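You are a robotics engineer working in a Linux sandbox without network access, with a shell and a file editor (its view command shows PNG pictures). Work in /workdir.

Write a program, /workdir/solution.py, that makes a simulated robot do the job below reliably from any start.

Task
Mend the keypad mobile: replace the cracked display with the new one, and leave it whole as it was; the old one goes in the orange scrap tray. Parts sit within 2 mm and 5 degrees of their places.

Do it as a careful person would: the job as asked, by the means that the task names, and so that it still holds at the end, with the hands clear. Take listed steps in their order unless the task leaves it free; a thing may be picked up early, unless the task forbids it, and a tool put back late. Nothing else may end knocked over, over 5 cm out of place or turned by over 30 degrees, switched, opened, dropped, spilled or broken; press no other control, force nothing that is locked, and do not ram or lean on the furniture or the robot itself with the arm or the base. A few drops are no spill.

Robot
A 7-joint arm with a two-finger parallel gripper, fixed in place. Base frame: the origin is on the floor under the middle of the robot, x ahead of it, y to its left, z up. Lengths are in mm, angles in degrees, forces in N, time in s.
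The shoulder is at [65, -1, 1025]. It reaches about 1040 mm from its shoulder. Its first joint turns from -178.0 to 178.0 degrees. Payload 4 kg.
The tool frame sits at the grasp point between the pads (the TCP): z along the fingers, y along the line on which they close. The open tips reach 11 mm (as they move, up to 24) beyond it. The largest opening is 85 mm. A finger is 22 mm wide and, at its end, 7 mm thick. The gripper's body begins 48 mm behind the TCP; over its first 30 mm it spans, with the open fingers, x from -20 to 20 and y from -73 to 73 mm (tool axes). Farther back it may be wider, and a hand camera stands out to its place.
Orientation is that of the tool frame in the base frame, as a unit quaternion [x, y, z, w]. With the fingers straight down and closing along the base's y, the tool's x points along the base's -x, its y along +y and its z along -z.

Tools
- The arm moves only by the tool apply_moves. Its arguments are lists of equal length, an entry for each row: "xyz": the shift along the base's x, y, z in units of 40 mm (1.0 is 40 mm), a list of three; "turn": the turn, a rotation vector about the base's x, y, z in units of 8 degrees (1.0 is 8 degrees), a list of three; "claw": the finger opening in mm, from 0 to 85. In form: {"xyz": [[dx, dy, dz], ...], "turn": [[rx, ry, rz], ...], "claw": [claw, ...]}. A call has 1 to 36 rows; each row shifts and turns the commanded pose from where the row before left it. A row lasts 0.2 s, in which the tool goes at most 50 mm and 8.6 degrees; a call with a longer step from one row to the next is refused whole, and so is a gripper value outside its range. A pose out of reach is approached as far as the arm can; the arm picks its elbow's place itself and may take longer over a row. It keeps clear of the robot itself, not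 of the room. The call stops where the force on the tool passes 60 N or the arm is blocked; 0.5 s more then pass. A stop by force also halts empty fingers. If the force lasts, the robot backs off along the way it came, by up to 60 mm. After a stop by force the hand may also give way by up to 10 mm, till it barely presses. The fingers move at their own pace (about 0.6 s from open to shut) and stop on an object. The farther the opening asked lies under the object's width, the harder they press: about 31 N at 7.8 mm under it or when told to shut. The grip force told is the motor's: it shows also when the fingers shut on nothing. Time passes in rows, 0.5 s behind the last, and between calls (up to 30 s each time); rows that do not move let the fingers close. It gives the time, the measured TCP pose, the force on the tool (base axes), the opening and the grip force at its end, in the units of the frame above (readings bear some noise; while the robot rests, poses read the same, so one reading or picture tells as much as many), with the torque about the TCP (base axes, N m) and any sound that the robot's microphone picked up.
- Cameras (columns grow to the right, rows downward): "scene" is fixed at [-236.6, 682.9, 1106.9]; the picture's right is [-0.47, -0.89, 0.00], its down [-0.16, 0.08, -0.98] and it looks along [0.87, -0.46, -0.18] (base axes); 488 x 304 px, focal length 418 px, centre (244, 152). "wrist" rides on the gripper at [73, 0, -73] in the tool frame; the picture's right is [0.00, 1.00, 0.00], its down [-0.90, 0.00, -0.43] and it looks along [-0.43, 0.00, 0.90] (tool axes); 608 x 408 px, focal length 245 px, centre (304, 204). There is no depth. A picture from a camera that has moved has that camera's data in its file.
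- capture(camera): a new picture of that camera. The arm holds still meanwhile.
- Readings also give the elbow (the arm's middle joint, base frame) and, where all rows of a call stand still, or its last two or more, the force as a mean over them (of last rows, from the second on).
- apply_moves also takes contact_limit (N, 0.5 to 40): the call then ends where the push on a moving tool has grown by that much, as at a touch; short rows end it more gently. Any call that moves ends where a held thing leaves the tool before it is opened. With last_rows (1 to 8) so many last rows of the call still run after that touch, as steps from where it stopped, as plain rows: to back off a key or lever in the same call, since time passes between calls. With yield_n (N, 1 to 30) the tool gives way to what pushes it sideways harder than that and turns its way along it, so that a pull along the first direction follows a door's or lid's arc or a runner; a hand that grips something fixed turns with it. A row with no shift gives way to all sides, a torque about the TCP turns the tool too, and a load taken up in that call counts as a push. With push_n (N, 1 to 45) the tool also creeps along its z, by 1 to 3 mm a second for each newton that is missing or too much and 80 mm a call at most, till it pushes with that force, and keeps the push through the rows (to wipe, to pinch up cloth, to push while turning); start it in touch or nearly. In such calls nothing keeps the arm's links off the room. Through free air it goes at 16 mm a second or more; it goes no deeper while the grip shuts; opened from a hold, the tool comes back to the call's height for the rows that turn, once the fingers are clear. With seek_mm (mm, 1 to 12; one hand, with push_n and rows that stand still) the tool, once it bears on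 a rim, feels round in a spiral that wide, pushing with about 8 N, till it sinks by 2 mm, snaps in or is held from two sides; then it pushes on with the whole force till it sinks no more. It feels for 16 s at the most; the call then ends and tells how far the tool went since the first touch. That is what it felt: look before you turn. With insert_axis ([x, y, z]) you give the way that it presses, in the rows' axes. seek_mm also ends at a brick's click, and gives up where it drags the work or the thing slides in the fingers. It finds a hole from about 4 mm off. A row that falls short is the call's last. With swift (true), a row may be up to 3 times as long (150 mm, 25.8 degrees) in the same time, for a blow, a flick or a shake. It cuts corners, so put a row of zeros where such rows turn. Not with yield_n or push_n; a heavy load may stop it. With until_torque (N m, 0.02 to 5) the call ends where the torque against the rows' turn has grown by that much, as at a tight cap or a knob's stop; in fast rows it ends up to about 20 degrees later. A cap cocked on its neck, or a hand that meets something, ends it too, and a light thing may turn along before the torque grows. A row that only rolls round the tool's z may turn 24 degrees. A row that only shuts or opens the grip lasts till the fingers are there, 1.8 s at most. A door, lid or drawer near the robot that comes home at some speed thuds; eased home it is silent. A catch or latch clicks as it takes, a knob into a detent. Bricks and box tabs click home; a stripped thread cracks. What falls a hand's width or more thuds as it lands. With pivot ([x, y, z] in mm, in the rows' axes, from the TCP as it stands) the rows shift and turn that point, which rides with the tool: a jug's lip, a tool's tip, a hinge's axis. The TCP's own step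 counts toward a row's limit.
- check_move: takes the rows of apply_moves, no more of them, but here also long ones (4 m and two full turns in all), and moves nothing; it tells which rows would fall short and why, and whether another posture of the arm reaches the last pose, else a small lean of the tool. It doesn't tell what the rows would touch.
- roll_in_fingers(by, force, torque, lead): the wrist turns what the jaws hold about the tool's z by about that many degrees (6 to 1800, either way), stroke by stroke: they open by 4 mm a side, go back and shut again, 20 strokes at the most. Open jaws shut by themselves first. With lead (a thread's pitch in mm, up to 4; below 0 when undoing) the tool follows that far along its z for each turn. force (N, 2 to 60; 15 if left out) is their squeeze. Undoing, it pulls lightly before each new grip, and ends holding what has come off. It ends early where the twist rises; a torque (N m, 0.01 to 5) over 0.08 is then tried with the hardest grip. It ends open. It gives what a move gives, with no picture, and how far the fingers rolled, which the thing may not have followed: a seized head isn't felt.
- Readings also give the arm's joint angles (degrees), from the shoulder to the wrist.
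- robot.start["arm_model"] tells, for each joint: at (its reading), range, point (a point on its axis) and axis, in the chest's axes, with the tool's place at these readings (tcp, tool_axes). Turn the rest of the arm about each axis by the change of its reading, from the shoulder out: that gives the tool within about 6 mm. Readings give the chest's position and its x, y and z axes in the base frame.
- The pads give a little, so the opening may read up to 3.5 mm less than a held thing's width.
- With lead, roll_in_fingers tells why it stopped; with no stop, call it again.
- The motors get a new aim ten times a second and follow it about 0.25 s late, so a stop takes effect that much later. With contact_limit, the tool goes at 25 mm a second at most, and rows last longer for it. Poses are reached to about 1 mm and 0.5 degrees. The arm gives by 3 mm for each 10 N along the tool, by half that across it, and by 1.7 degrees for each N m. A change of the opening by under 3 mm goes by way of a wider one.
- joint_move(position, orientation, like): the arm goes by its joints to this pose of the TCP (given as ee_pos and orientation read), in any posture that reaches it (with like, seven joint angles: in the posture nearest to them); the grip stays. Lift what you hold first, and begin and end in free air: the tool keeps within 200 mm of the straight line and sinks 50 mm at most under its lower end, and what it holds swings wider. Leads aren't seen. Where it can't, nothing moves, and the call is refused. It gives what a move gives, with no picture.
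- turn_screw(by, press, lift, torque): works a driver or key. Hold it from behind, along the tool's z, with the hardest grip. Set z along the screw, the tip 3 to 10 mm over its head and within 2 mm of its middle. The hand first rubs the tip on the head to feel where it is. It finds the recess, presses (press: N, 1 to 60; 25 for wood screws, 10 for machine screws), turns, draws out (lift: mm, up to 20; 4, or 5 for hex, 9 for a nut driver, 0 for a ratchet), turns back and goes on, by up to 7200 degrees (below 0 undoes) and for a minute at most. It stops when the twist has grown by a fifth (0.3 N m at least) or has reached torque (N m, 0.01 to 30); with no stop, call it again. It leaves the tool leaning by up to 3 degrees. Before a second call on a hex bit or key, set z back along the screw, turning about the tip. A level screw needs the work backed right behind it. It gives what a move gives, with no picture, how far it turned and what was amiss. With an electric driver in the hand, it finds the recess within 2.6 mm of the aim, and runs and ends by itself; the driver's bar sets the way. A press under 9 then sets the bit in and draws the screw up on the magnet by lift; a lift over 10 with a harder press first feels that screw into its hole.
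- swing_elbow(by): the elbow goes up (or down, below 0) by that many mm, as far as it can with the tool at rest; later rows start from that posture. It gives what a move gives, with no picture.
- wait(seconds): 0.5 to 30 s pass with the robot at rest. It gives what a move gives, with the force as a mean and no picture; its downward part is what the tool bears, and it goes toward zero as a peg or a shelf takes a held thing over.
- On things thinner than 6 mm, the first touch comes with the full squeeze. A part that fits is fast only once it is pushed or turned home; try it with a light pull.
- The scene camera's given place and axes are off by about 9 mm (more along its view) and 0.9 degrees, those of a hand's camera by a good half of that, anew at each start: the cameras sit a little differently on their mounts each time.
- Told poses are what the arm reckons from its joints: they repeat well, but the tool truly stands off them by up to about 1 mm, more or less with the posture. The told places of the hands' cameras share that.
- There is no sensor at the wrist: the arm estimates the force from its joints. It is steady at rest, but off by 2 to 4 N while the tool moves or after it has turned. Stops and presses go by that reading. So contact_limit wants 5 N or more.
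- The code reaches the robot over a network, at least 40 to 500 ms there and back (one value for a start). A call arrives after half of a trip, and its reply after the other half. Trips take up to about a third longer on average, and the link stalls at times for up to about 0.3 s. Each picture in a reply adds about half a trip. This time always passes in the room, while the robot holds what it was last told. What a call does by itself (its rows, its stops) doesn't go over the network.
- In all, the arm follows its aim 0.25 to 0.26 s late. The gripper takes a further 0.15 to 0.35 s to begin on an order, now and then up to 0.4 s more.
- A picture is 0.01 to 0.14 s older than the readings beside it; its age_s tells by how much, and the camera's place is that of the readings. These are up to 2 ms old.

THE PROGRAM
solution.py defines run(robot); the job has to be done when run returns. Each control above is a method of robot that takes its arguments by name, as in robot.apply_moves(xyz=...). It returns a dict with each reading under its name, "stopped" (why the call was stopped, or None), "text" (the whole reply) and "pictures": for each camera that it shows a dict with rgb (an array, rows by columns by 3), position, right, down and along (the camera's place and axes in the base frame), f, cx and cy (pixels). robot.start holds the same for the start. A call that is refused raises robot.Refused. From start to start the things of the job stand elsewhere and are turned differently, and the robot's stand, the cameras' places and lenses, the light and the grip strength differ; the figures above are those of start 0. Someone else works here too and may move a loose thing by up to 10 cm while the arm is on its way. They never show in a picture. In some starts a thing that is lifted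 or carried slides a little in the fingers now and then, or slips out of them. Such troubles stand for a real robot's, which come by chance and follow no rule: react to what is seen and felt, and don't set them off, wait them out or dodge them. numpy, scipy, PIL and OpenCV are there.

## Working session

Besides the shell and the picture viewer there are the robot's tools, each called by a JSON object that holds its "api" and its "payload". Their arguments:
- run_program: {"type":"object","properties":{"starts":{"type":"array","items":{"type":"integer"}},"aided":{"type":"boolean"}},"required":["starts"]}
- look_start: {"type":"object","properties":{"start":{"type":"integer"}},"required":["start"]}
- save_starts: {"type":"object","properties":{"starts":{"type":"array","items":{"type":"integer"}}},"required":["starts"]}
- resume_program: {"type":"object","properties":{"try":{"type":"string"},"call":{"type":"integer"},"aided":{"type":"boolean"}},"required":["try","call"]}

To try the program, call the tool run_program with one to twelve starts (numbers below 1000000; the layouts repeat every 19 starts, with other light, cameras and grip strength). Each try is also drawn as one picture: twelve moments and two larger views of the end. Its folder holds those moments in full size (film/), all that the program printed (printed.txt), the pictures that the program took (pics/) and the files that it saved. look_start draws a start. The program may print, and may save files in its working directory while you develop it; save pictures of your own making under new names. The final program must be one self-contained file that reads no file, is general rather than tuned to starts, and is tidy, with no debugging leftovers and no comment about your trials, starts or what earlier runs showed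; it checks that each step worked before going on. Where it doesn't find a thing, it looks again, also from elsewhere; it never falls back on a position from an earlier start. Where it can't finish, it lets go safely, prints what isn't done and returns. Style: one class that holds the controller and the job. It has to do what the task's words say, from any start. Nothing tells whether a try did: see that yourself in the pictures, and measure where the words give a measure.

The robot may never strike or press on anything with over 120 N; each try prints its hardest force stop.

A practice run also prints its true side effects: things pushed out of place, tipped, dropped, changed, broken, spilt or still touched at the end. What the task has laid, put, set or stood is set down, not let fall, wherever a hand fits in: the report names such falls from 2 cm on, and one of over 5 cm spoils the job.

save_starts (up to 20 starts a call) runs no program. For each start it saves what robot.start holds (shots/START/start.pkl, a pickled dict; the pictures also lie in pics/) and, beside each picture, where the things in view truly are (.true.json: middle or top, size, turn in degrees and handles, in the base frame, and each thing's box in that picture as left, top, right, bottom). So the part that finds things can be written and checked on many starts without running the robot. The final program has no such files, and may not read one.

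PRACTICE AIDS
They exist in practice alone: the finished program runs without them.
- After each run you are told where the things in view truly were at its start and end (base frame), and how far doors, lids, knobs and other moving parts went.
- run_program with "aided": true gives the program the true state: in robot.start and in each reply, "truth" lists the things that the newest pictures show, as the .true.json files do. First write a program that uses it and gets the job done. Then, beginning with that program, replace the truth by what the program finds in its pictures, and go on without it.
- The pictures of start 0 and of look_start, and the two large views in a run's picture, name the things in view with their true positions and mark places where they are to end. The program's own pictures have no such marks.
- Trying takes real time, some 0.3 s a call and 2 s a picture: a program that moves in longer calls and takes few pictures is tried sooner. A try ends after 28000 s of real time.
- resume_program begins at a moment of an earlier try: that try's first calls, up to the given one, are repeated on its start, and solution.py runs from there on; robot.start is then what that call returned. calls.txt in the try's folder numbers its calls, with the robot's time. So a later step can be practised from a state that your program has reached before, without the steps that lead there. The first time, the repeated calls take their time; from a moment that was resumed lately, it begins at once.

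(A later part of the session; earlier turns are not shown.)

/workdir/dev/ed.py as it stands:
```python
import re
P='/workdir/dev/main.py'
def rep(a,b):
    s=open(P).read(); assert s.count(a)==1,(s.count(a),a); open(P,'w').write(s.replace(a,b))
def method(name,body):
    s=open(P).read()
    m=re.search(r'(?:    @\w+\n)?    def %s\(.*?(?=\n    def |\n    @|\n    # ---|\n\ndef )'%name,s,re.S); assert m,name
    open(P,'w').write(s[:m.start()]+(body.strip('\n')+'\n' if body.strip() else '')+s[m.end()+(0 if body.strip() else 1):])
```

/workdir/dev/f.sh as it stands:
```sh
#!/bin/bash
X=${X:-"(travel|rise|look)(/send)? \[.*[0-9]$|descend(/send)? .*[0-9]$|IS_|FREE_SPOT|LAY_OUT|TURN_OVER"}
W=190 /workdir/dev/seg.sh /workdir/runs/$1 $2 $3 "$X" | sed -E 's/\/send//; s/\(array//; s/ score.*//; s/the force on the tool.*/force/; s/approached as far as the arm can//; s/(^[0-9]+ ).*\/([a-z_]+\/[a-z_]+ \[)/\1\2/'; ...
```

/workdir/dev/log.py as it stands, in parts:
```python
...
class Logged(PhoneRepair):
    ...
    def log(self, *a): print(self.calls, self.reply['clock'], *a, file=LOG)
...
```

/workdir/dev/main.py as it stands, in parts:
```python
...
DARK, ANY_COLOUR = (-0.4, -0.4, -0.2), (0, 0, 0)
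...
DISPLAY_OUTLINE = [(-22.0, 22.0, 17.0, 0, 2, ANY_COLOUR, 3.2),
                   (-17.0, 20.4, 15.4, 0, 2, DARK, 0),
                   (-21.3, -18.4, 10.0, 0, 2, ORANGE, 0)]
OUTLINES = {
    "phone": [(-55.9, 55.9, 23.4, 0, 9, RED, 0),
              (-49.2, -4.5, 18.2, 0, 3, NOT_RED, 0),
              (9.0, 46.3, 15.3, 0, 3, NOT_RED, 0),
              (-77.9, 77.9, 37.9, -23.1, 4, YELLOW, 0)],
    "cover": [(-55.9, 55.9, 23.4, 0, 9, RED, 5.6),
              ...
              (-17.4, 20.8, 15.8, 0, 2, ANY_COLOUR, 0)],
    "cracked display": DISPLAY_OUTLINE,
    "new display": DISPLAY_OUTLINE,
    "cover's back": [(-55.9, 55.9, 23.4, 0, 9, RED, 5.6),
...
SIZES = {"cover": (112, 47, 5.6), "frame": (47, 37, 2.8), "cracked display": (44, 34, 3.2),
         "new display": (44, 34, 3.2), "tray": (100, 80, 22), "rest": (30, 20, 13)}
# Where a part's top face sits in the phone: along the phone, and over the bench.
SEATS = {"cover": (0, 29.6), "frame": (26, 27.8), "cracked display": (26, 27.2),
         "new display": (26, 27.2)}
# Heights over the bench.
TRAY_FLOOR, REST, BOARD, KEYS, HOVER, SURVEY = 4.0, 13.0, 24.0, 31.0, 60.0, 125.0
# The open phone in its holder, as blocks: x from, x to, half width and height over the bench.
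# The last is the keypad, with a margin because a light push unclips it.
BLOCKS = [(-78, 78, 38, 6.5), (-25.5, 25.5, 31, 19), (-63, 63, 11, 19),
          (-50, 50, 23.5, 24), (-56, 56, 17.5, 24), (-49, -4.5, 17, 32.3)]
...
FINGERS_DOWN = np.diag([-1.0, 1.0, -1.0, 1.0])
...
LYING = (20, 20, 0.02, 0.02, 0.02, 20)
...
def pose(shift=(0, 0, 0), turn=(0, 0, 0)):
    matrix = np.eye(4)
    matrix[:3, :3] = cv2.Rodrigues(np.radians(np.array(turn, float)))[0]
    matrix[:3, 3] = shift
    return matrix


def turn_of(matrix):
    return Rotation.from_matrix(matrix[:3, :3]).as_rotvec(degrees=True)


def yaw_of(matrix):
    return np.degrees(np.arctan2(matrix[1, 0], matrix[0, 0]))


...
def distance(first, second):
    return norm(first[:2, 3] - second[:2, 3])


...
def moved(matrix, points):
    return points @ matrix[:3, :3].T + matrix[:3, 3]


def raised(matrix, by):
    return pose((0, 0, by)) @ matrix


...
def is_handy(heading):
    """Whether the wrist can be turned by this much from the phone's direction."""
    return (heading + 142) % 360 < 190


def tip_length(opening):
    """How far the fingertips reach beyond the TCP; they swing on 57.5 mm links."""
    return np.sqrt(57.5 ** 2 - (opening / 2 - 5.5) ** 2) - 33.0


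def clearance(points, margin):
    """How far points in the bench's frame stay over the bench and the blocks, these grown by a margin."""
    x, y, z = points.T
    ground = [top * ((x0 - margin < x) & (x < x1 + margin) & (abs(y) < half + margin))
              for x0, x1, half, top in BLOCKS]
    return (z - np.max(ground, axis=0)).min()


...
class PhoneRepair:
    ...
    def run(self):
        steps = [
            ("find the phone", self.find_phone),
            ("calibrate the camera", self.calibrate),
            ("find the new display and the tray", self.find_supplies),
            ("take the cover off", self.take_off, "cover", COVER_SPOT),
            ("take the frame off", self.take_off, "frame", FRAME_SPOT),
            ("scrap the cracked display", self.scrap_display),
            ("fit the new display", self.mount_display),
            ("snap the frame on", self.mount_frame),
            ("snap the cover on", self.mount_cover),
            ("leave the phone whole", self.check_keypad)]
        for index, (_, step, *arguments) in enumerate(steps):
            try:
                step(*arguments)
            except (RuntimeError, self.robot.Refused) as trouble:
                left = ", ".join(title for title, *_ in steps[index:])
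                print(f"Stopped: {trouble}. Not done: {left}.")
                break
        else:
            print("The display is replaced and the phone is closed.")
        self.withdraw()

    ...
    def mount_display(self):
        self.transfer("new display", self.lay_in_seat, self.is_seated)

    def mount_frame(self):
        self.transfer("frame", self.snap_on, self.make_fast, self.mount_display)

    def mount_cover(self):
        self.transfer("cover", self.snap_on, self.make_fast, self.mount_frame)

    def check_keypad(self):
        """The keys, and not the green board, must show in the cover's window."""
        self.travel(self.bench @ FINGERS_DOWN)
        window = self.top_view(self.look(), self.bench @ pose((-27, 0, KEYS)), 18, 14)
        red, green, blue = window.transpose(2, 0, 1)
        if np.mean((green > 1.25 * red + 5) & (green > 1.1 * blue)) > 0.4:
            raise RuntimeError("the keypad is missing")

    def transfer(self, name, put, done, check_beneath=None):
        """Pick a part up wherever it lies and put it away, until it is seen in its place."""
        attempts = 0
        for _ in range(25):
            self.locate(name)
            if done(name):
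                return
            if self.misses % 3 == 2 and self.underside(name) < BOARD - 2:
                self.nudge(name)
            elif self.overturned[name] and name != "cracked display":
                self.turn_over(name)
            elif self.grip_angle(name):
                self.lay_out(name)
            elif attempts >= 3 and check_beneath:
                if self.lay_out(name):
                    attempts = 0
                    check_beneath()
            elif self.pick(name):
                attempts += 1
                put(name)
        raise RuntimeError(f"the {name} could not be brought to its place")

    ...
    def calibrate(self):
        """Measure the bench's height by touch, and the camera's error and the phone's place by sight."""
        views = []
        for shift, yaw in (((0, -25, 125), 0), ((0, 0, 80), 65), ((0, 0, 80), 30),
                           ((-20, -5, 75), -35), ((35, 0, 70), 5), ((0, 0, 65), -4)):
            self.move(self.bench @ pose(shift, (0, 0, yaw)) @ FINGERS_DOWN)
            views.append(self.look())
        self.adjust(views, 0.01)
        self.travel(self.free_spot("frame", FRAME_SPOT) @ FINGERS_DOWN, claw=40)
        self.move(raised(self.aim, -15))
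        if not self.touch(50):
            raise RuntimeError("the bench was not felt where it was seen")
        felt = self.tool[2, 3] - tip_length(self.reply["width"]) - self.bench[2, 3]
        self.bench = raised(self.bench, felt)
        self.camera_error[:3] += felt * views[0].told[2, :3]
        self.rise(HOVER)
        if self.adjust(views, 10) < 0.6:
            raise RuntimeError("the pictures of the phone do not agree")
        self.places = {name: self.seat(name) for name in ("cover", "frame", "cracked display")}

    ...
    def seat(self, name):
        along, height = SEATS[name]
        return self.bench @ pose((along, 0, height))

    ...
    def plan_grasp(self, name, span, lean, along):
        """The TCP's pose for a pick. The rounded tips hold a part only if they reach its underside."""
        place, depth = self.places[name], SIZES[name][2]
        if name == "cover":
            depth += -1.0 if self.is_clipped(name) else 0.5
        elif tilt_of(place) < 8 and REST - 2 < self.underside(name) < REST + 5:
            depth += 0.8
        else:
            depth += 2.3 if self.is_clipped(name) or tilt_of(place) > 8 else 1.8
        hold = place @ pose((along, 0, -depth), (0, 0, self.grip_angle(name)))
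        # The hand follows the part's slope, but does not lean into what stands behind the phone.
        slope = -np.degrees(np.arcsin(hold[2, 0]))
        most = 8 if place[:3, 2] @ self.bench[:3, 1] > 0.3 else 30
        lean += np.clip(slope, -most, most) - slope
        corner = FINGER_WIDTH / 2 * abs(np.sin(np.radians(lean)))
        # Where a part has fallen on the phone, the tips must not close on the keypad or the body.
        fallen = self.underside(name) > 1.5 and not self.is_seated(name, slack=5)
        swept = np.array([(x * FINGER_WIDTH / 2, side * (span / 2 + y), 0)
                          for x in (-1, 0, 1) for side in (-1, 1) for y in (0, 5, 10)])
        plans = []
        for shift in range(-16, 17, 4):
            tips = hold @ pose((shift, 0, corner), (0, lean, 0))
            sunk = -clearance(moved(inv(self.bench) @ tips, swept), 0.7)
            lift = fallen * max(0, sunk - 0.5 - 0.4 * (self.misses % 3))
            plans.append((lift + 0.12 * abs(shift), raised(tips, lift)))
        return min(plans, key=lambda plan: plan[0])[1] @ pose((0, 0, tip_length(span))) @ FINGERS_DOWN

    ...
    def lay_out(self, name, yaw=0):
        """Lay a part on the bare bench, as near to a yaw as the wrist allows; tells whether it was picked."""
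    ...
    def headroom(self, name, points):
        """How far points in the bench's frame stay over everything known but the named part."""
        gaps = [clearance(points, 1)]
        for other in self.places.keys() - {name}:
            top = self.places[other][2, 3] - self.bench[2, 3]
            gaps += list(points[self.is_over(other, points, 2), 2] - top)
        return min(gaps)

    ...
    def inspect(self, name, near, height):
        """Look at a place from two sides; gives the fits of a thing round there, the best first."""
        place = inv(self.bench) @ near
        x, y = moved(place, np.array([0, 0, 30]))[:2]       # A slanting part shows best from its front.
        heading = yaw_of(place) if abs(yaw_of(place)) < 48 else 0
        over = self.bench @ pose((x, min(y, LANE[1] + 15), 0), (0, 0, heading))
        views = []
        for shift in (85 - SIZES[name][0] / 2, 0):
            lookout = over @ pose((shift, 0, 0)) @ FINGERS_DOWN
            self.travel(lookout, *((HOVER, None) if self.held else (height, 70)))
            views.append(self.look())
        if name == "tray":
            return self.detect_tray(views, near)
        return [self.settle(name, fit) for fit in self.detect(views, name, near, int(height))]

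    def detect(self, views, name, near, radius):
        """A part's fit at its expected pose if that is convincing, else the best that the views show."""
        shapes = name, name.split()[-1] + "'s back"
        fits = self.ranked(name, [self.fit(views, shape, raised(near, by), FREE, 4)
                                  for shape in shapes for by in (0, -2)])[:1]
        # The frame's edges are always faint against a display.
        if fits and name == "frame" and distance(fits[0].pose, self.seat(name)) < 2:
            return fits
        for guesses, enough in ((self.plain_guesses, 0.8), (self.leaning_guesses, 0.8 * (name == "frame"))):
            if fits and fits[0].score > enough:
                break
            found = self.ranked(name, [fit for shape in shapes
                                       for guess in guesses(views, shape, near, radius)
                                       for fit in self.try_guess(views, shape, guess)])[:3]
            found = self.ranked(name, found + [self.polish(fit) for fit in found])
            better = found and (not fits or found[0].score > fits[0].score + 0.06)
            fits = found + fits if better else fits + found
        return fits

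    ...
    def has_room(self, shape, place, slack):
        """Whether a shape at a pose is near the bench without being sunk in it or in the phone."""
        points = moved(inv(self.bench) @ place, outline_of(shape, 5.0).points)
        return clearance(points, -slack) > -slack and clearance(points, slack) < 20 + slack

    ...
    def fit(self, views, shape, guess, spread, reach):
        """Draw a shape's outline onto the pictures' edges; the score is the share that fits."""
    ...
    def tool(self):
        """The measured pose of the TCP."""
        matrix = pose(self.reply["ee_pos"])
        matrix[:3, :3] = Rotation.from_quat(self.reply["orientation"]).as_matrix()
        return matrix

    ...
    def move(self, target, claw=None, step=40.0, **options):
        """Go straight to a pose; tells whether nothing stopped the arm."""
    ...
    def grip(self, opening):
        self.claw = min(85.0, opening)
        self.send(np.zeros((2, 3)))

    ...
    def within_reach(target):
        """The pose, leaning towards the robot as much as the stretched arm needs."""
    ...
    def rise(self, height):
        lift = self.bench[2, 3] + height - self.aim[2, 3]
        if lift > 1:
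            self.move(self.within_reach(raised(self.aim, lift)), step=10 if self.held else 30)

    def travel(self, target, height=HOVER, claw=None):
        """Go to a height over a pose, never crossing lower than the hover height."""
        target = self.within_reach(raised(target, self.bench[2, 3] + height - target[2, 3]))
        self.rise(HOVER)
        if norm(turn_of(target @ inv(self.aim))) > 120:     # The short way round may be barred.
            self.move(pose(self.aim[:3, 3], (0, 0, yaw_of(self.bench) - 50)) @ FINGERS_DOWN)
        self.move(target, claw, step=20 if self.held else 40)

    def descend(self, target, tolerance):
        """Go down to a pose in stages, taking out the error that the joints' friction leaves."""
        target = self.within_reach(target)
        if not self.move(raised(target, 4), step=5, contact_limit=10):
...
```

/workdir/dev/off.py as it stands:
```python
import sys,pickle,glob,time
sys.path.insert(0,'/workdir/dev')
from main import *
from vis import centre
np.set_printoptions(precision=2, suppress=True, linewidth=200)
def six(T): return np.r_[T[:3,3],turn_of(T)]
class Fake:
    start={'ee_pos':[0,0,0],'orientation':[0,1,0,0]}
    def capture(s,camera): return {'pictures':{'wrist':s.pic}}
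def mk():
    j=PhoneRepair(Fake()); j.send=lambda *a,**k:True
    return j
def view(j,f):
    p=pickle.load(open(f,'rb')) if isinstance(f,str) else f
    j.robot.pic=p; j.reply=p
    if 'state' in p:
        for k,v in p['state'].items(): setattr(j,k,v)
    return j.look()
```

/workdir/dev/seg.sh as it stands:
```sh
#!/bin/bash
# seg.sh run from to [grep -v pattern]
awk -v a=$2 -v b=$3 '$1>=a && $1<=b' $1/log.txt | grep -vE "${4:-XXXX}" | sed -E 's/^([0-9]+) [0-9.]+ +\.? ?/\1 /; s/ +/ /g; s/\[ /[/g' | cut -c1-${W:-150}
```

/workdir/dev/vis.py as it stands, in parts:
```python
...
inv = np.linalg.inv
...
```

View /tmp/m.png

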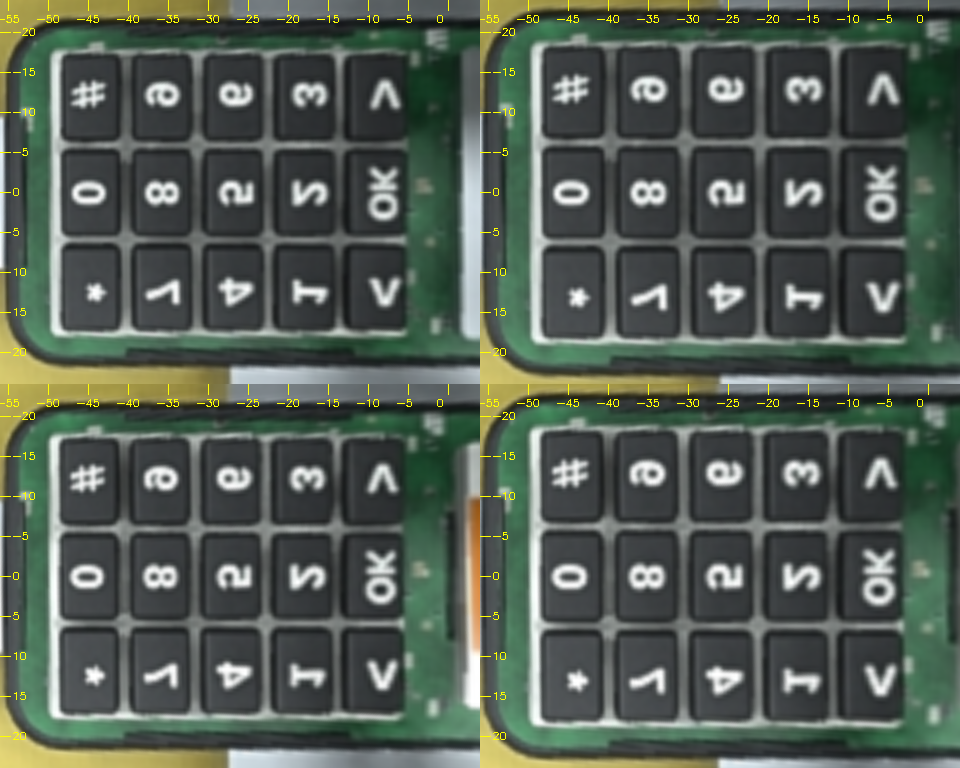

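```bash
cd /workdir/dev && cat > e7.py <<'E'
from ed import *
rep('''    "cracked display": DISPLAY_OUTLINE,
''','''    "keypad": [(-21.6, 21.6, 5.4, 0, 4, DARK, 4)]
    + [(8.9 * row - 3.8, 8.9 * row + 3.8, 17.2, 0, 1, DARK, 4) for row in range(-2, 3)],
    "cracked display": DISPLAY_OUTLINE,
''')
rep('''"new display": (44, 34, 3.2), "tray"''','''"new display": (44, 34, 3.2), "keypad": (46, 37, 6.4), "tray"''')
rep('''"new display": (26, 27.2)}''','''"new display": (26, 27.2), "keypad": (-26.9, 30.6)}''')
rep('''TRAY_FLOOR, REST, BOARD, KEYS, HOVER, SURVEY = 4.0, 13.0, 24.0, 31.0, 60.0, 125.0
''','''TRAY_FLOOR, REST, BOARD, HOVER, SURVEY = 4.0, 13.0, 24.0, 60.0, 125.0
CARRY = 70.0    # Even a part that has slid in the fingers clears the keys.
''')
rep('''def clearance(points, margin):
    """How far points in the bench's frame stay over the bench and the blocks, these grown by a margin."""''','''def clearance(name, points, margin):
    """How far points in the bench's frame stay over the blocks round a part, these grown by a margin."""''')
rep('''for x0, x1, half, top in BLOCKS]''','''for x0, x1, half, top in (BLOCKS[:-1] if name == "keypad" else BLOCKS)]''')
rep('-clearance(moved(','-clearance(name, moved(')
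rep('[clearance(points, 1)]','[clearance(name, points, 1)]')
rep('clearance(points, -slack) > -slack and clearance(points, slack)','clearance(shape, points, -slack) > -slack and clearance(shape, points, slack)')
rep('''for name in ("cover", "frame", "cracked display")}''','''for name in ("cover", "frame", "cracked display", "keypad")}''')
rep('''        shapes = name, name.split()[-1] + "'s back"
''','''        shapes = [shape for shape in (name, name.split()[-1] + "'s back") if shape in OUTLINES]
''')
rep('''        if name == "cover":
            return True
''','''        if name == "cover":
            return True
        if name == "keypad":        # Its outline is the same either way round.
            return fit.pose[:3, 0] @ self.places[name][:3, 0] > 0
''')
E
python e7.py; cat > t43.py <<'E'
from off import *
from multiprocessing import Pool
def one(d):
    fs=sorted(glob.glob(d+'/p_*_inspect.pkl')); j=mk(); out={}
    for f in fs:
        v=view(j,f)
        if j.bench is None or j.held: continue
        t=six(inv(j.bench)@j.tool@FINGERS_DOWN)
        if abs(t[1])<3 and -3<t[0]<32 and t[2]<65:
            k=int(round(t[0]/3))*3 if t[0]>5 else 0
            if k in out: continue
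            r=j.fit([v],'keypad',j.seat('keypad'),LYING,3); r2=j.fit([v],'keypad',j.seat('keypad')@pose((8.9,0,0)),LYING,3)
            out[k]=np.r_[six(inv(j.bench)@r.pose)[[0,1,5]],r.score,r2.score]
    return out
R=Pool(8).map(one,sorted(glob.glob('/workdir/runs/02[0-9]_*'))[:60])
for k in sorted({k for r in R for k in r}):
    A=np.array([r[k] for r in R if k in r]); print(k,len(A)); print(np.percentile(A,[0,10,50,90,100],axis=0))
E
python t43.py
```

```text
0 24
[[-27.78  -0.22  -0.23   0.44   0.3 ]
 [-27.67  -0.14  -0.15   0.46   0.34]
 [-27.38   0.    -0.05   0.53   0.4 ]
 [-27.17   0.2    0.09   0.58   0.45]
 [-27.11   0.43   0.9    0.6    0.47]]
6 2
[[-27.22   0.14  -0.02   0.57   0.44]
 [-27.21   0.14  -0.02   0.58   0.46]
 [-27.17   0.15   0.01   0.62   0.5 ]
 [-27.13   0.17   0.03   0.66   0.55]
 [-27.12   0.17   0.04   0.67   0.56]]
9 6
[[-27.5   -0.27  -0.2    0.44   0.33]
 [-27.42  -0.27  -0.17   0.45   0.33]
 [-27.23  -0.05  -0.01   0.64   0.55]
 [-26.95   0.09   0.05   0.69   0.6 ]
 [-26.93   0.09   0.1    0.71   0.64]]
12 3
[[-27.18  -0.18  -0.03   0.5    0.42]
 [-27.16  -0.14  -0.02   0.54   0.45]
 [-27.06   0.04  -0.     0.72   0.58]
 [-26.91   0.18   0.01   0.74   0.58]
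 [-26.88   0.21   0.01   0.74   0.58]]
15 1
[[-27.3    0.17   0.02   0.72   0.64]
 [-27.3    0.17   0.02   0.72   0.64]
 [-27.3    0.17   0.02   0.72   0.64]
 [-27.3    0.17   0.02   0.72   0.64]
 [-27.3    0.17   0.02   0.72   0.64]]
18 2
[[-27.36   0.02  -0.02   0.37   0.39]
 [-27.34   0.03  -0.01   0.41   0.4 ]
 [-27.24   0.06   0.01   0.56   0.45]
 [-27.14   0.09   0.03   0.7    0.51]
 [-27.11   0.09   0.03   0.74   0.52]]
21 3
[[-27.39  -0.04  -0.34   0.43   0.3 ]
 [-27.38  -0.02  -0.3    0.49   0.36]
 [-27.35   0.07  -0.1    0.74   0.58]
 [-27.24   0.19  -0.06   0.76   0.6 ]
 [-27.21   0.22  -0.05   0.77   0.6 ]]
24 10
[[-27.33  -0.31  -0.11   0.71   0.58]
 [-27.31  -0.14  -0.09   0.78   0.59]
 [-27.2    0.    -0.01   0.83   0.63]
 [-27.     0.14   0.01   0.84   0.65]
 [-26.91   0.2    0.02   0.85   0.65]]
27 23
[[-27.42  -0.38  -0.11   0.62   0.53]
 [-27.29  -0.27  -0.06   0.68   0.56]
 [-27.09   0.02  -0.01   0.81   0.62]
 [-26.93   0.17   0.03   0.86   0.64]
 [-26.88   0.34   0.04   0.87   0.72]]
30 23
[[-27.33  -0.35  -0.1    0.6    0.5 ]
 [-27.21  -0.25  -0.07   0.65   0.56]
 [-27.04   0.01  -0.02   0.68   0.58]
 [-26.9    0.2    0.12   0.76   0.68]
 [-26.7    0.28   0.91   0.77   0.71]]
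33 1
[[-26.99   0.03   0.05   0.66   0.63]
 [-26.99   0.03   0.05   0.66   0.63]
 [-26.99   0.03   0.05   0.66   0.63]
 [-26.99   0.03   0.05   0.66   0.63]
 [-26.99   0.03   0.05   0.66   0.63]]
```

```bash
cd /workdir/dev && cat > e8.py <<'E'
from ed import *
rep('(-26.9, 30.6)','(-27, 30.6)')
rep('''            ("snap the cover on", self.mount_cover),
''','''            ("make sure of the keypad", self.mount_keypad),
            ("snap the cover on", self.mount_cover),
''')
rep('self.lay_in_seat, self.is_seated)','self.lay_in_seat, self.is_seated, self.mount_keypad)')
rep('''self.make_fast, self.mount_display)
''','''self.make_fast, self.mount_keypad, self.mount_display)

    def mount_keypad(self):
        """The keypad stays where it is, unless something has knocked it out of its seat."""
        self.transfer("keypad", self.snap_on, self.is_seated)
''')
rep('self.make_fast, self.mount_frame)','self.make_fast, self.mount_keypad)')
rep('self.bench @ pose((-27, 0, KEYS))','self.seat("keypad")')
rep('def transfer(self, name, put, done, check_beneath=None):','def transfer(self, name, put, done, *checks_beneath):')
rep('''            elif attempts >= 3 and check_beneath:
                if self.lay_out(name):
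                    attempts = 0
                    check_beneath()
''','''            elif attempts >= 2 and checks_beneath and distance(self.places[name], self.seat(name)) < 10:
                if self.lay_out(name):
                    attempts = 0
                    for check in checks_beneath:
                        check()
''')
rep('''self.travel(lookout, *((HOVER, None) if self.held else (height, 70)))''','''self.travel(lookout, height, claw=70)''')
rep('''            lookout = over @ pose((shift, 0, 0)) @ FINGERS_DOWN
            self.travel(lookout, height, claw=70)''','''            self.travel(over @ pose((shift, 0, 0)) @ FINGERS_DOWN, height, claw=70)''')
method('travel','''
    def travel(self, target, height=HOVER, claw=None):
        """Go to a height over a pose, never crossing low; a held part keeps its own height and grip."""
        if self.held:
            height, claw = CARRY, None
        target = self.within_reach(raised(target, self.bench[2, 3] + height - target[2, 3]))
        self.rise(CARRY if self.held else HOVER)
        if norm(turn_of(target @ inv(self.aim))) > 120:     # The short way round may be barred.
            self.move(pose(self.aim[:3, 3], (0, 0, yaw_of(self.bench) - 50)) @ FINGERS_DOWN)
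        self.move(target, claw, step=20 if self.held else 40)
''')
E
python e8.py; cd ..; cat dev/main.py dev/log.py > solution.py; cat >> solution.py <<'E'
import random
class Job(Logged):
    """Test: knock the keypad about after the frame is on."""
    def shove(self, bearing, offset, stroke):
        self.log('SHOVE', bearing, offset, stroke)
        half = 21.6 if bearing % 180 == 0 else 17.2
        start = self.bench @ pose((-27, 0, 28.3), (0, 0, bearing)) @ pose((-half - 14, offset, 0))
        about = 0 if is_handy(bearing) else 180
        hand = start @ pose((0, 0, tip_length(0)), (0, 0, about)) @ FINGERS_DOWN
        self.travel(hand, claw=0); self.descend(hand, tolerance=0.6)
        self.move(pose((3 + stroke) * start[:3, 0]) @ self.aim, step=4)
    def mount_cover(self):
        r = random.Random(int(self.bench[0, 3] * 1000))
        for bearing in (0, r.choice((90, 270)), r.choice((0, 180))):
            self.shove(bearing, r.uniform(-14, 14), r.uniform(4, 9))
            self.mount_keypad()
        self.shove(0, 0, 6)
        super().mount_cover()
E
```

```text
(no output)
```

{"api": "run_program", "payload": {"starts": [307,302,305,310], "aided": true}}

```text
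start 307: the program ran to its end; ended at 2605 s after 2424 calls; force stops 0; side effects: none; picture: runs/046_start307/film.png
truly, at the start (base frame, mm): new display middle [511.0, 380.0, 815.0], turned -21.0 degrees; keypad phone middle [400.0, 499.0, 821.0], turned -45.0 degrees; black keypad middle [380.0, 518.0, 827.0], turned -45.0 degrees; red front cover middle [400.0, 499.0, 827.0], turned -45.0 degrees; cracked display middle [418.0, 480.0, 826.0], turned -45.0 degrees; scrap top [608.0, 283.0, 804.0], turned -45.0 degrees; orange scrap tray middle [608.0, 283.0, 811.0], turned -45.0 degrees; display rest middle [511.0, 380.0, 806.0], turned -21.0 degrees
truly, at the end (base frame, mm): new display middle [418.0, 480.0, 826.0], turned -45.0 degrees; keypad phone middle [400.0, 499.0, 821.0], turned -45.0 degrees; black keypad middle [381.0, 518.0, 830.0], turned -47.0 degrees; steel screen frame middle [398.0, 499.0, 827.0], turned -45.0 degrees; red front cover middle [220.0, 658.0, 803.0], turned -45.0 degrees; cracked display middle [605.0, 284.0, 806.0], turned -45.0 degrees; scrap top [606.0, 282.0, 804.0], turned -45.0 degrees; keypad phone leaflet middle [512.0, 611.0, 933.0], turned -45.0 degrees; display rest middle [511.0, 380.0, 806.0], turned -21.0 degrees; orange scrap tray middle [606.0, 282.0, 811.0], turned -45.0 degrees; screen warmer middle [679.0, 735.0, 839.0], turned 135.0 degrees
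truly, parts that move: glass cleaner trigger turns from 0 (shut) to 20 (open) degrees: -0 at the start, -0 to -0 on the way, -0 at the end
The keypad slipped out of the fingers.
The keypad slipped out of the fingers.
Stopped: the keypad could not be brought to its place. Not done: make sure of the keypad, snap the cover on, leave the phone whole.

start 302: the program ran to its end; ended at 771 s after 400 calls; force stops 0; side effects: none; picture: runs/046_start302/film.png
truly, at the start (base frame, mm): new display middle [637.0, 261.0, 815.0], turned -43.0 degrees; keypad phone middle [541.0, 428.0, 821.0], turned -45.0 degrees; black keypad middle [522.0, 447.0, 827.0], turned -45.0 degrees; red front cover middle [541.0, 428.0, 827.0], turned -45.0 degrees; cracked display middle [559.0, 409.0, 826.0], turned -45.0 degrees; scrap top [750.0, 212.0, 804.0], turned -45.0 degrees
truly, at the end (base frame, mm): new display middle [559.0, 409.0, 826.0], turned -46.0 degrees; keypad phone middle [541.0, 428.0, 821.0], turned -45.0 degrees; black keypad middle [557.0, 400.0, 833.0], turned 127.0 degrees; steel screen frame middle [560.0, 409.0, 828.0], turned -46.0 degrees; red front cover middle [360.0, 587.0, 803.0], turned -45.0 degrees; cracked display middle [748.0, 215.0, 806.0], turned -45.0 degrees; scrap top [749.0, 212.0, 804.0], turned -45.0 degrees; scrap screen middle [371.0, 887.0, 817.0], turned -132.0 degrees; scrap screen middle [368.0, 890.0, 820.0], turned -136.0 degrees; scrap phone middle [368.0, 890.0, 812.0], turned -138.0 degrees; scrap phone middle [371.0, 887.0, 804.0], turned -134.0 degrees; keypad phone leaflet middle [653.0, 540.0, 933.0], turned -45.0 degrees; cracked phone middle [366.0, 1052.0, 804.0], turned 142.0 degrees
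truly, parts that move: glass cleaner trigger turns from 0 (shut) to 20 (open) degrees: -0 at the start, -0 to -0 on the way, -0 at the end
The fingers missed the keypad.
The fingers missed the keypad.
Stopped: the keypad is nowhere to be seen. Not done: snap the cover on, leave the phone whole.

start 305: the program ran to its end; ended at 795 s after 400 calls; force stops 0; side effects: none; picture: runs/046_start305/film.png
truly, at the start (base frame, mm): new display middle [539.0, 265.0, 815.0], turned -62.0 degrees; keypad phone middle [435.0, 392.0, 821.0], turned -45.0 degrees; black keypad middle [416.0, 412.0, 827.0], turned -45.0 degrees; red front cover middle [435.0, 392.0, 827.0], turned -45.0 degrees; cracked display middle [453.0, 374.0, 826.0], turned -45.0 degrees; scrap top [643.0, 177.0, 804.0], turned -45.0 degrees
truly, at the end (base frame, mm): new display middle [453.0, 373.0, 826.0], turned -45.0 degrees; keypad phone middle [435.0, 392.0, 821.0], turned -45.0 degrees; black keypad middle [453.0, 357.0, 831.0], turned 114.0 degrees; steel screen frame middle [453.0, 374.0, 827.0], turned -45.0 degrees; red front cover middle [256.0, 553.0, 803.0], turned -45.0 degrees; cracked display middle [644.0, 179.0, 806.0], turned -45.0 degrees; scrap top [644.0, 177.0, 804.0], turned -45.0 degrees; scrap screen middle [265.0, 852.0, 817.0], turned -132.0 degrees; scrap screen middle [262.0, 855.0, 820.0], turned -136.0 degrees; scrap phone middle [262.0, 855.0, 812.0], turned -138.0 degrees; scrap phone middle [265.0, 852.0, 804.0], turned -134.0 degrees; keypad phone leaflet middle [547.0, 505.0, 933.0], turned -45.0 degrees; cracked phone middle [260.0, 1016.0, 804.0], turned 142.0 degrees; display rest middle [539.0, 265.0, 806.0], turned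 -62.0 degrees
The fingers missed the keypad.
Stopped: the keypad is nowhere to be seen. Not done: snap the cover on, leave the phone whole.

start 310: the program ran to its end; ended at 7380 s after 5075 calls; force stops 0; side effects: none; picture: runs/046_start310/film.png
truly, at the start (base frame, mm): new display middle [510.0, 180.0, 815.0], turned -41.0 degrees; keypad phone middle [435.0, 322.0, 821.0], turned -45.0 degrees; black keypad middle [416.0, 341.0, 827.0], turned -45.0 degrees; red front cover middle [435.0, 322.0, 827.0], turned -45.0 degrees; cracked display middle [453.0, 303.0, 826.0], turned -45.0 degrees; scrap top [643.0, 106.0, 804.0], turned -45.0 degrees
truly, at the end (base frame, mm): new display middle [456.0, 301.0, 826.0], turned -45.0 degrees; keypad phone middle [435.0, 322.0, 821.0], turned -45.0 degrees; black keypad middle [424.0, 336.0, 828.0], turned -45.0 degrees; steel screen frame middle [505.0, 308.0, 808.0], turned -48.0 degrees; red front cover middle [296.0, 396.0, 803.0], turned -45.0 degrees; cracked display middle [641.0, 107.0, 806.0], turned -45.0 degrees; scrap top [642.0, 105.0, 804.0], turned -45.0 degrees; keypad phone leaflet middle [555.0, 417.0, 933.0], turned -45.0 degrees; display rest middle [510.0, 180.0, 806.0], turned -41.0 degrees; orange scrap tray middle [642.0, 105.0, 811.0], turned -45.0 degrees; screen warmer middle [714.0, 559.0, 839.0], turned 135.0 degrees; warmer plug middle [792.0, 269.0, 844.0], turned 135.0 degrees; warmer cord middle [824.0, 370.0, 817.0]
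The fingers missed the keypad.
The fingers missed the keypad.
The fingers missed the keypad.
The keypad slipped out of the fingers.
The keypad slipped out of the fingers.
The keypad slipped out of the fingers.
The fingers missed the keypad.
The fingers missed the keypad.
The fingers missed the keypad.
The fingers missed the keypad.
The fingers missed the keypad.
The keypad slipped out of the fingers.
Stopped: the keypad could not be brought to its place. Not done: snap the cover on, leave the phone whole.
```

```bash
cd /workdir; tail -22 solution.py > dev/test_shove.py; cp dev/main_v11.py solution.py; for s in 302 305 307; do echo "== $s"; a=$(grep -m1 SHOVE runs/046_start$s/log.txt | cut -d' ' -f1); dev/f.sh 046_start$s $((a-1)) $((a+62)); done
```

```text
== 302
279 DETECT keypad -> ([-27.0, -0.1, 29.6, -0.6, -1.9, -0.2]), 'keypad', 0.61)
279 SHOVE 0 1.6550120085686757 7.730399657742476
284 mount_cover/shove [-53.0 1.8 52.6 0.1 0.3 -0.2] F [-2.5 -0.4 0.8] w 0.0 33.0 heard: pop
286 inspect/travel [32.3 -1.4 61.8 0.0 -0.1 0.1] F [-0.4 -0.1 0.6] w 70.8 0.1 heard: pop
288 TRUE new [26.4 0.7 26.5] yaw -1.0 tilt 0 [824.0, 827.0]
288 TRUE keypad [31.4 -7.1 33.5] yaw 172.0 tilt 180 [830.0, 836.0]
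288 TRUE frame [27.1 1.4 28.5] yaw -1.0 tilt 0 [827.0, 830.0]
291 DETECT keypad -> None
297 DETECT keypad -> None
303 DETECT keypad -> None
309 DETECT keypad -> None
315 DETECT keypad -> None
321 DETECT keypad -> None
327 DETECT keypad -> None
333 DETECT keypad -> None
339 DETECT keypad -> None

== 305
279 DETECT keypad -> ([-26.9, -0.1, 29.8, 0.6, -1.1, 0.1]), 'keypad', 0.7)
279 SHOVE 0 11.470445171768652 7.58043645295586
284 mount_cover/shove [-53.7 10.6 52.9 0.1 0.0 -0.2] F [-3.6 -1.6 0.4] w 0.0 17.9 heard: pop
286 inspect/travel [34.1 -0.6 60.2 0.1 0.3 0.4] F [0.1 -0.4 0.5] w 70.4 0.2 heard: pop
288 TRUE new [25.5 -1.4 26.0] yaw 0.0 tilt 0 [824.0, 827.0]
288 TRUE keypad [36.9 -12.7 31.0] yaw 159.0 tilt 180 [828.0, 835.0]
291 DETECT keypad -> None
297 DETECT keypad -> None
303 DETECT keypad -> None
309 DETECT keypad -> None
315 DETECT keypad -> None
321 DETECT keypad -> None
327 DETECT keypad -> None
333 DETECT keypad -> None
339 DETECT keypad -> None

== 307
1 <module>/find_phone [456.9 46.3 1130.2 0.0 -0.2 -0.1] F [-0.3 -0.9 -1.0] w 85.1 0.2
2 posture [5.6, 21.9, -1.6, 63.7, 0.6, 94.4, 144.8]
5 <module>/find_phone [526.3 54.9 1130.1 0.0 0.0 -28.1] F [-0.9 -1.4 -1.3] w 85.1 0.1
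6 posture [37.5, 22.0, -6.8, 63.7, 2.6, 94.2, 143.1]
9 <module>/find_phone [387.4 439.3 1005.6 0.0 0.1 -44.5] F [-0.7 -2.3 -1.0] w 85.1 0.1
12 <module>/calibrate [0.3 -24.3 124.9 -0.1 -0.0 -0.0] F [1.1 0.1 0.4] w 85.1 0.0
15 <module>/calibrate [0.1 0.2 79.4 -0.1 0.2 65.1] F [-0.1 -1.0 -0.1] w 85.1 0.0
18 <module>/calibrate [0.2 0.2 80.1 -0.0 0.1 30.1] F [0.1 -0.3 -0.3] w 85.1 0.1
21 <module>/calibrate [-20.7 -5.1 74.1 0.0 0.3 -35.1] F [1.2 -0.5 0.4] w 85.1 0.1
24 <module>/calibrate [33.7 -0.1 69.0 0.1 0.1 5.1] F [-0.2 -1.1 1.5] w 85.1 0.2
27 <module>/calibrate [-0.8 -0.4 64.2 0.0 0.3 -3.9] F [0.1 -1.4 0.8] w 85.1 0.1
29 ADJUST -> 0.9427312775330396 err [-0.1 1.4 -2.5 0.7 0.1 0.8 0.0] [399.9 497.7 807.5 0.0 0.0 -45.3]
34 <module>/calibrate [-125.9 -13.9 44.9 -0.1 -0.0 0.1] F [1.1 -1.1 -0.7] w 40.5 0.0
35 calibrate/touch [-125.9 -14.1 14.5 -0.1 -0.0 0.1] F [-0.1 -1.0 3.3] w 40.5 0.2 stopped in row 18: force
36 calibrate/touch [-125.9 -13.9 14.5 0.0 -0.1 0.1] F [0.6 -1.3 4.4] w 40.5 0.1
37 ADJUST -> 0.9427312775330396 err [-0.2 -2.0 4.7 0.7 0.1 0.8 0.1] [399.8 497.7 799.4 0.0 0.0 -45.3]
40 TRUE new [161.8 -3.8 15.6] yaw 24.0 tilt 0 [813.0, 816.0]
40 TRUE phone [-0.8 1.0 21.6] yaw 0.0 tilt 0 [816.0, 825.0]
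40 TRUE keypad [-28.4 0.2 27.6] yaw 0.0 tilt 0 [824.0, 831.0]
40 TRUE cover [-0.8 1.0 27.6] yaw 0.0 tilt 0 [824.0, 830.0]
40 TRUE cracked [25.3 0.5 26.6] yaw 0.0 tilt 0 [824.0, 827.0]
40 TRUE rest [161.8 -3.8 6.6] yaw 24.0 tilt 0 [800.0, 813.0]
40 TRUE tray [299.0 -3.2 11.6] yaw 0.0 tilt 0 [800.0, 822.0]
40 TRUE leaflet [-1.6 159.4 133.6] yaw 0.0 tilt 0 [800.0, 1065.0]
43 DETECT new display -> ([161.6, -4.5, 17.2, -0.2, -1.2, 24.5]), 'new display', 0.9)
49 DETECT new display -> ([161.9, -4.7, 16.8, -0.1, -0.6, 24.6]), 'new display', 0.87)
55 DETECT_TRAY -> ([298.4, -4.0, 22.0, 0.0, 0.0, -0.0]), 'tray', 0.0)
61 DETECT_TRAY -> ([299.4, -4.0, 22.0, 0.0, 0.0, -0.0]), 'tray', 0.0)
```

```bash
cd /workdir && ls -l --time-style=full-iso runs/046_start*/log.txt runs/045_start307/film.png | awk '{print $7,$9}'; a=$(grep -m1 "DETECT keypad" runs/046_start307/log.txt | cut -d' ' -f1); dev/f.sh 046_start307 $((a-1)) $((a+75)); echo; a=$(grep -m1 "DETECT keypad" runs/046_start310/log.txt | cut -d' ' -f1); dev/f.sh 046_start310 $((a-1)) $((a+60))
```

```text
00:00:00.000000000 runs/045_start307/film.png
12:05:54.574433894 runs/046_start302/log.txt
12:06:16.522434820 runs/046_start305/log.txt
13:14:29.242137242 runs/046_start307/log.txt
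15:10:56.072707099 runs/046_start310/log.txt
246 DETECT keypad -> ([-27.2, -0.2, 31.0, 0.8, -7.0, 0.2]), 'keypad', 0.68)
246 PLAN_GRASP keypad -> [-13.1 -0.4 48.0 -0.3 173.0 1.2]
251 mount_keypad/pick [-13.0 -0.4 47.6 0.9 -7.0 0.0] F [3.5 1.4 1.5] w 44.4 0.1
252 pick/grip [-13.1 -2.1 48.9 0.7 -6.9 0.2] F [3.6 -3.0 2.5] w 37.2 13.6
253 mount_keypad/pick [-13.1 -0.1 55.4 0.8 -6.9 0.2] F [2.4 -0.6 -0.6] w 37.2 13.8 heard: pop
255 PICK keypad -> True
257 TRUE keypad [-28.4 0.2 50.6] yaw -1.0 tilt 7 [843.0, 856.0]
257 CHECK_HOLD -> True in hand [-15.9 0.1 -16.0 0.0 0.0 -0.4]
260 CHECK_HOLD -> True in hand [-15.9 0.1 -16.3 0.0 0.0 -0.4]
265 mount_keypad/snap_on [-10.6 0.3 49.0 -0.0 0.1 0.6] F [2.2 -2.5 7.6] w 35.2 9.7 heard: snap
266 snap_on/release [-11.3 -0.1 56.8 0.1 0.1 0.6] F [0.1 1.8 0.4] w 35.2 9.1 heard: pop
270 TRUE keypad [-5.8 0.3 31.6] yaw 0.0 tilt 8 [824.0, 837.0]
273 DETECT keypad -> ([-5.7, -0.1, 33.2, 0.4, -9.2, 0.1]), 'keypad', 0.69)
279 DETECT keypad -> ([-5.2, -0.3, 32.6, -0.2, -9.3, 0.1]), 'keypad', 0.68)
279 PLAN_GRASP keypad -> [0.4 -0.2 48.1 -0.2 170.7 -0.2]
284 mount_keypad/pick [0.5 -0.1 48.8 -0.2 -9.4 0.2] F [1.6 -1.1 2.8] w 43.6 0.1
285 pick/grip [0.4 -0.1 48.9 -0.2 -9.3 0.1] F [0.2 -3.0 1.2] w 36.7 17.3 heard: pop
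286 mount_keypad/pick [0.5 -0.3 56.5 0.0 -9.3 0.1] F [0.2 -0.6 0.0] w 36.7 17.0
288 PICK keypad -> True
290 TRUE keypad [-7.2 0.3 52.6] yaw 0.0 tilt 2 [848.0, 857.0]
290 TRUE frame [23.2 1.2 43.6] yaw 0.0 tilt 9 [838.0, 849.0]
290 CHECK_HOLD -> True in hand [-8.3 -0.1 -15.2 0.0 0.0 -0.2]
293 TRUE keypad [-28.4 0.2 52.6] yaw 0.0 tilt 2 [848.0, 857.0]
293 TRUE frame [2.0 1.1 44.6] yaw 0.0 tilt 9 [838.0, 849.0]
293 CHECK_HOLD -> True in hand [-8.3 -0.1 -14.8 0.0 0.0 -0.2]
310 mount_keypad/snap_on [-18.7 0.3 49.6 0.4 -0.2 0.5] F [-2.7 -0.6 12.4] w 36.7 16.2
311 snap_on/wiggle [-18.9 0.7 49.1 0.5 -0.0 0.5] F [-2.8 -0.4 10.5] w 37.2 15.9
315 TRUE new [25.3 0.5 26.6] yaw 2.0 tilt 1 [824.0, 828.0]
315 TRUE keypad [-28.4 0.2 53.6] yaw 0.0 tilt 1 [849.0, 856.0]
315 TRUE frame [2.0 1.1 49.6] yaw 0.0 tilt 7 [844.0, 853.0]
315 CHECK_HOLD -> True in hand [-8.4 -0.1 -15.3 0.0 0.0 -0.2]


255 DETECT keypad -> ([-27.0, -0.2, 30.9, -0.2, -6.7, 0.1]), 'keypad', 0.63)
255 PLAN_GRASP keypad -> [-28.8 -0.1 45.6 -0.1 173.3 -0.3]
260 mount_keypad/pick [-28.6 -0.0 46.4 -0.1 -6.4 0.3] F [-1.8 0.6 3.6] w 45.2 2.1
261 pick/grip [-28.6 -0.1 46.9 -0.1 -6.4 0.3] F [-1.9 0.1 5.8] w 42.4 28.0
262 pick/grip [-28.6 -0.2 46.9 0.0 -6.3 0.3] F [-1.6 0.9 1.2] w 45.2 0.0
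262 PICK keypad -> False
269 DETECT keypad -> ([-27.2, -0.1, 32.3, -3.7, 1.2, -0.5]), 'keypad', 0.55)
269 PLAN_GRASP keypad -> [-26.9 0.8 47.1 -0.8 -178.7 5.7]
275 mount_keypad/pick [-26.9 0.8 47.7 -3.7 1.3 -0.6] F [-0.1 0.4 0.8] w 44.0 0.1
276 pick/grip [-26.7 1.0 49.5 -3.2 1.2 -0.6] F [1.0 0.3 4.5] w 35.2 6.1
277 pick/grip [-27.6 0.5 48.0 -3.9 1.2 -0.6] F [0.5 0.6 0.4] w 44.0 0.2
277 PICK keypad -> False
281 TRUE keypad [-26.2 0.1 27.1] yaw -1.0 tilt 0 [824.0, 831.0]
284 DETECT keypad -> ([-27.1, -0.1, 31.0, -0.4, -7.6, -1.0]), 'keypad', 0.69)
284 PLAN_GRASP keypad -> [-21.2 -0.2 47.1 1.5 172.4 -0.5]
290 mount_keypad/pick [-21.3 0.3 47.1 -0.3 -7.3 -1.1] F [-0.7 0.4 2.1] w 44.0 0.4
291 pick/grip [-21.4 2.0 48.6 -0.1 -7.1 -1.1] F [-0.8 2.5 3.7] w 36.8 11.2 heard: pop
292 mount_keypad/pick [-20.4 0.1 54.9 -0.4 -7.2 -1.2] F [-1.6 0.8 0.9] w 36.8 11.0
294 PICK keypad -> True
296 TRUE keypad [-27.6 0.1 48.1] yaw -1.0 tilt 7 [842.0, 854.0]
296 CHECK_HOLD -> True in hand [-7.6 -0.0 -16.8 0.0 0.0 0.1]
299 TRUE keypad [-27.6 0.1 48.1] yaw 0.0 tilt 7 [841.0, 854.0]
299 CHECK_HOLD -> True in hand [-7.5 -0.0 -16.3 -0.0 7.9 0.1]
305 mount_keypad/snap_on [-21.8 -0.2 49.0 0.1 -7.5 -0.3] F [2.7 -2.0 7.7] w 36.8 11.2 heard: snap
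306 release/grip [-21.8 -0.3 49.1 0.1 -7.7 -0.2] F [1.8 0.1 0.5] w 42.4 0.0
307 snap_on/release [-21.6 -0.9 58.2 0.1 -7.7 -0.2] F [0.6 0.2 0.5] w 42.4 0.1
310 TRUE keypad [-26.2 0.1 27.1] yaw 0.0 tilt 0 [824.0, 831.0]
313 DETECT keypad -> ([-27.1, -0.1, 30.7, -1.4, -6.1, -0.1]), 'keypad', 0.68)
313 PLAN_GRASP keypad -> [-28.6 0.2 45.4 0.1 173.9 -2.1]
```

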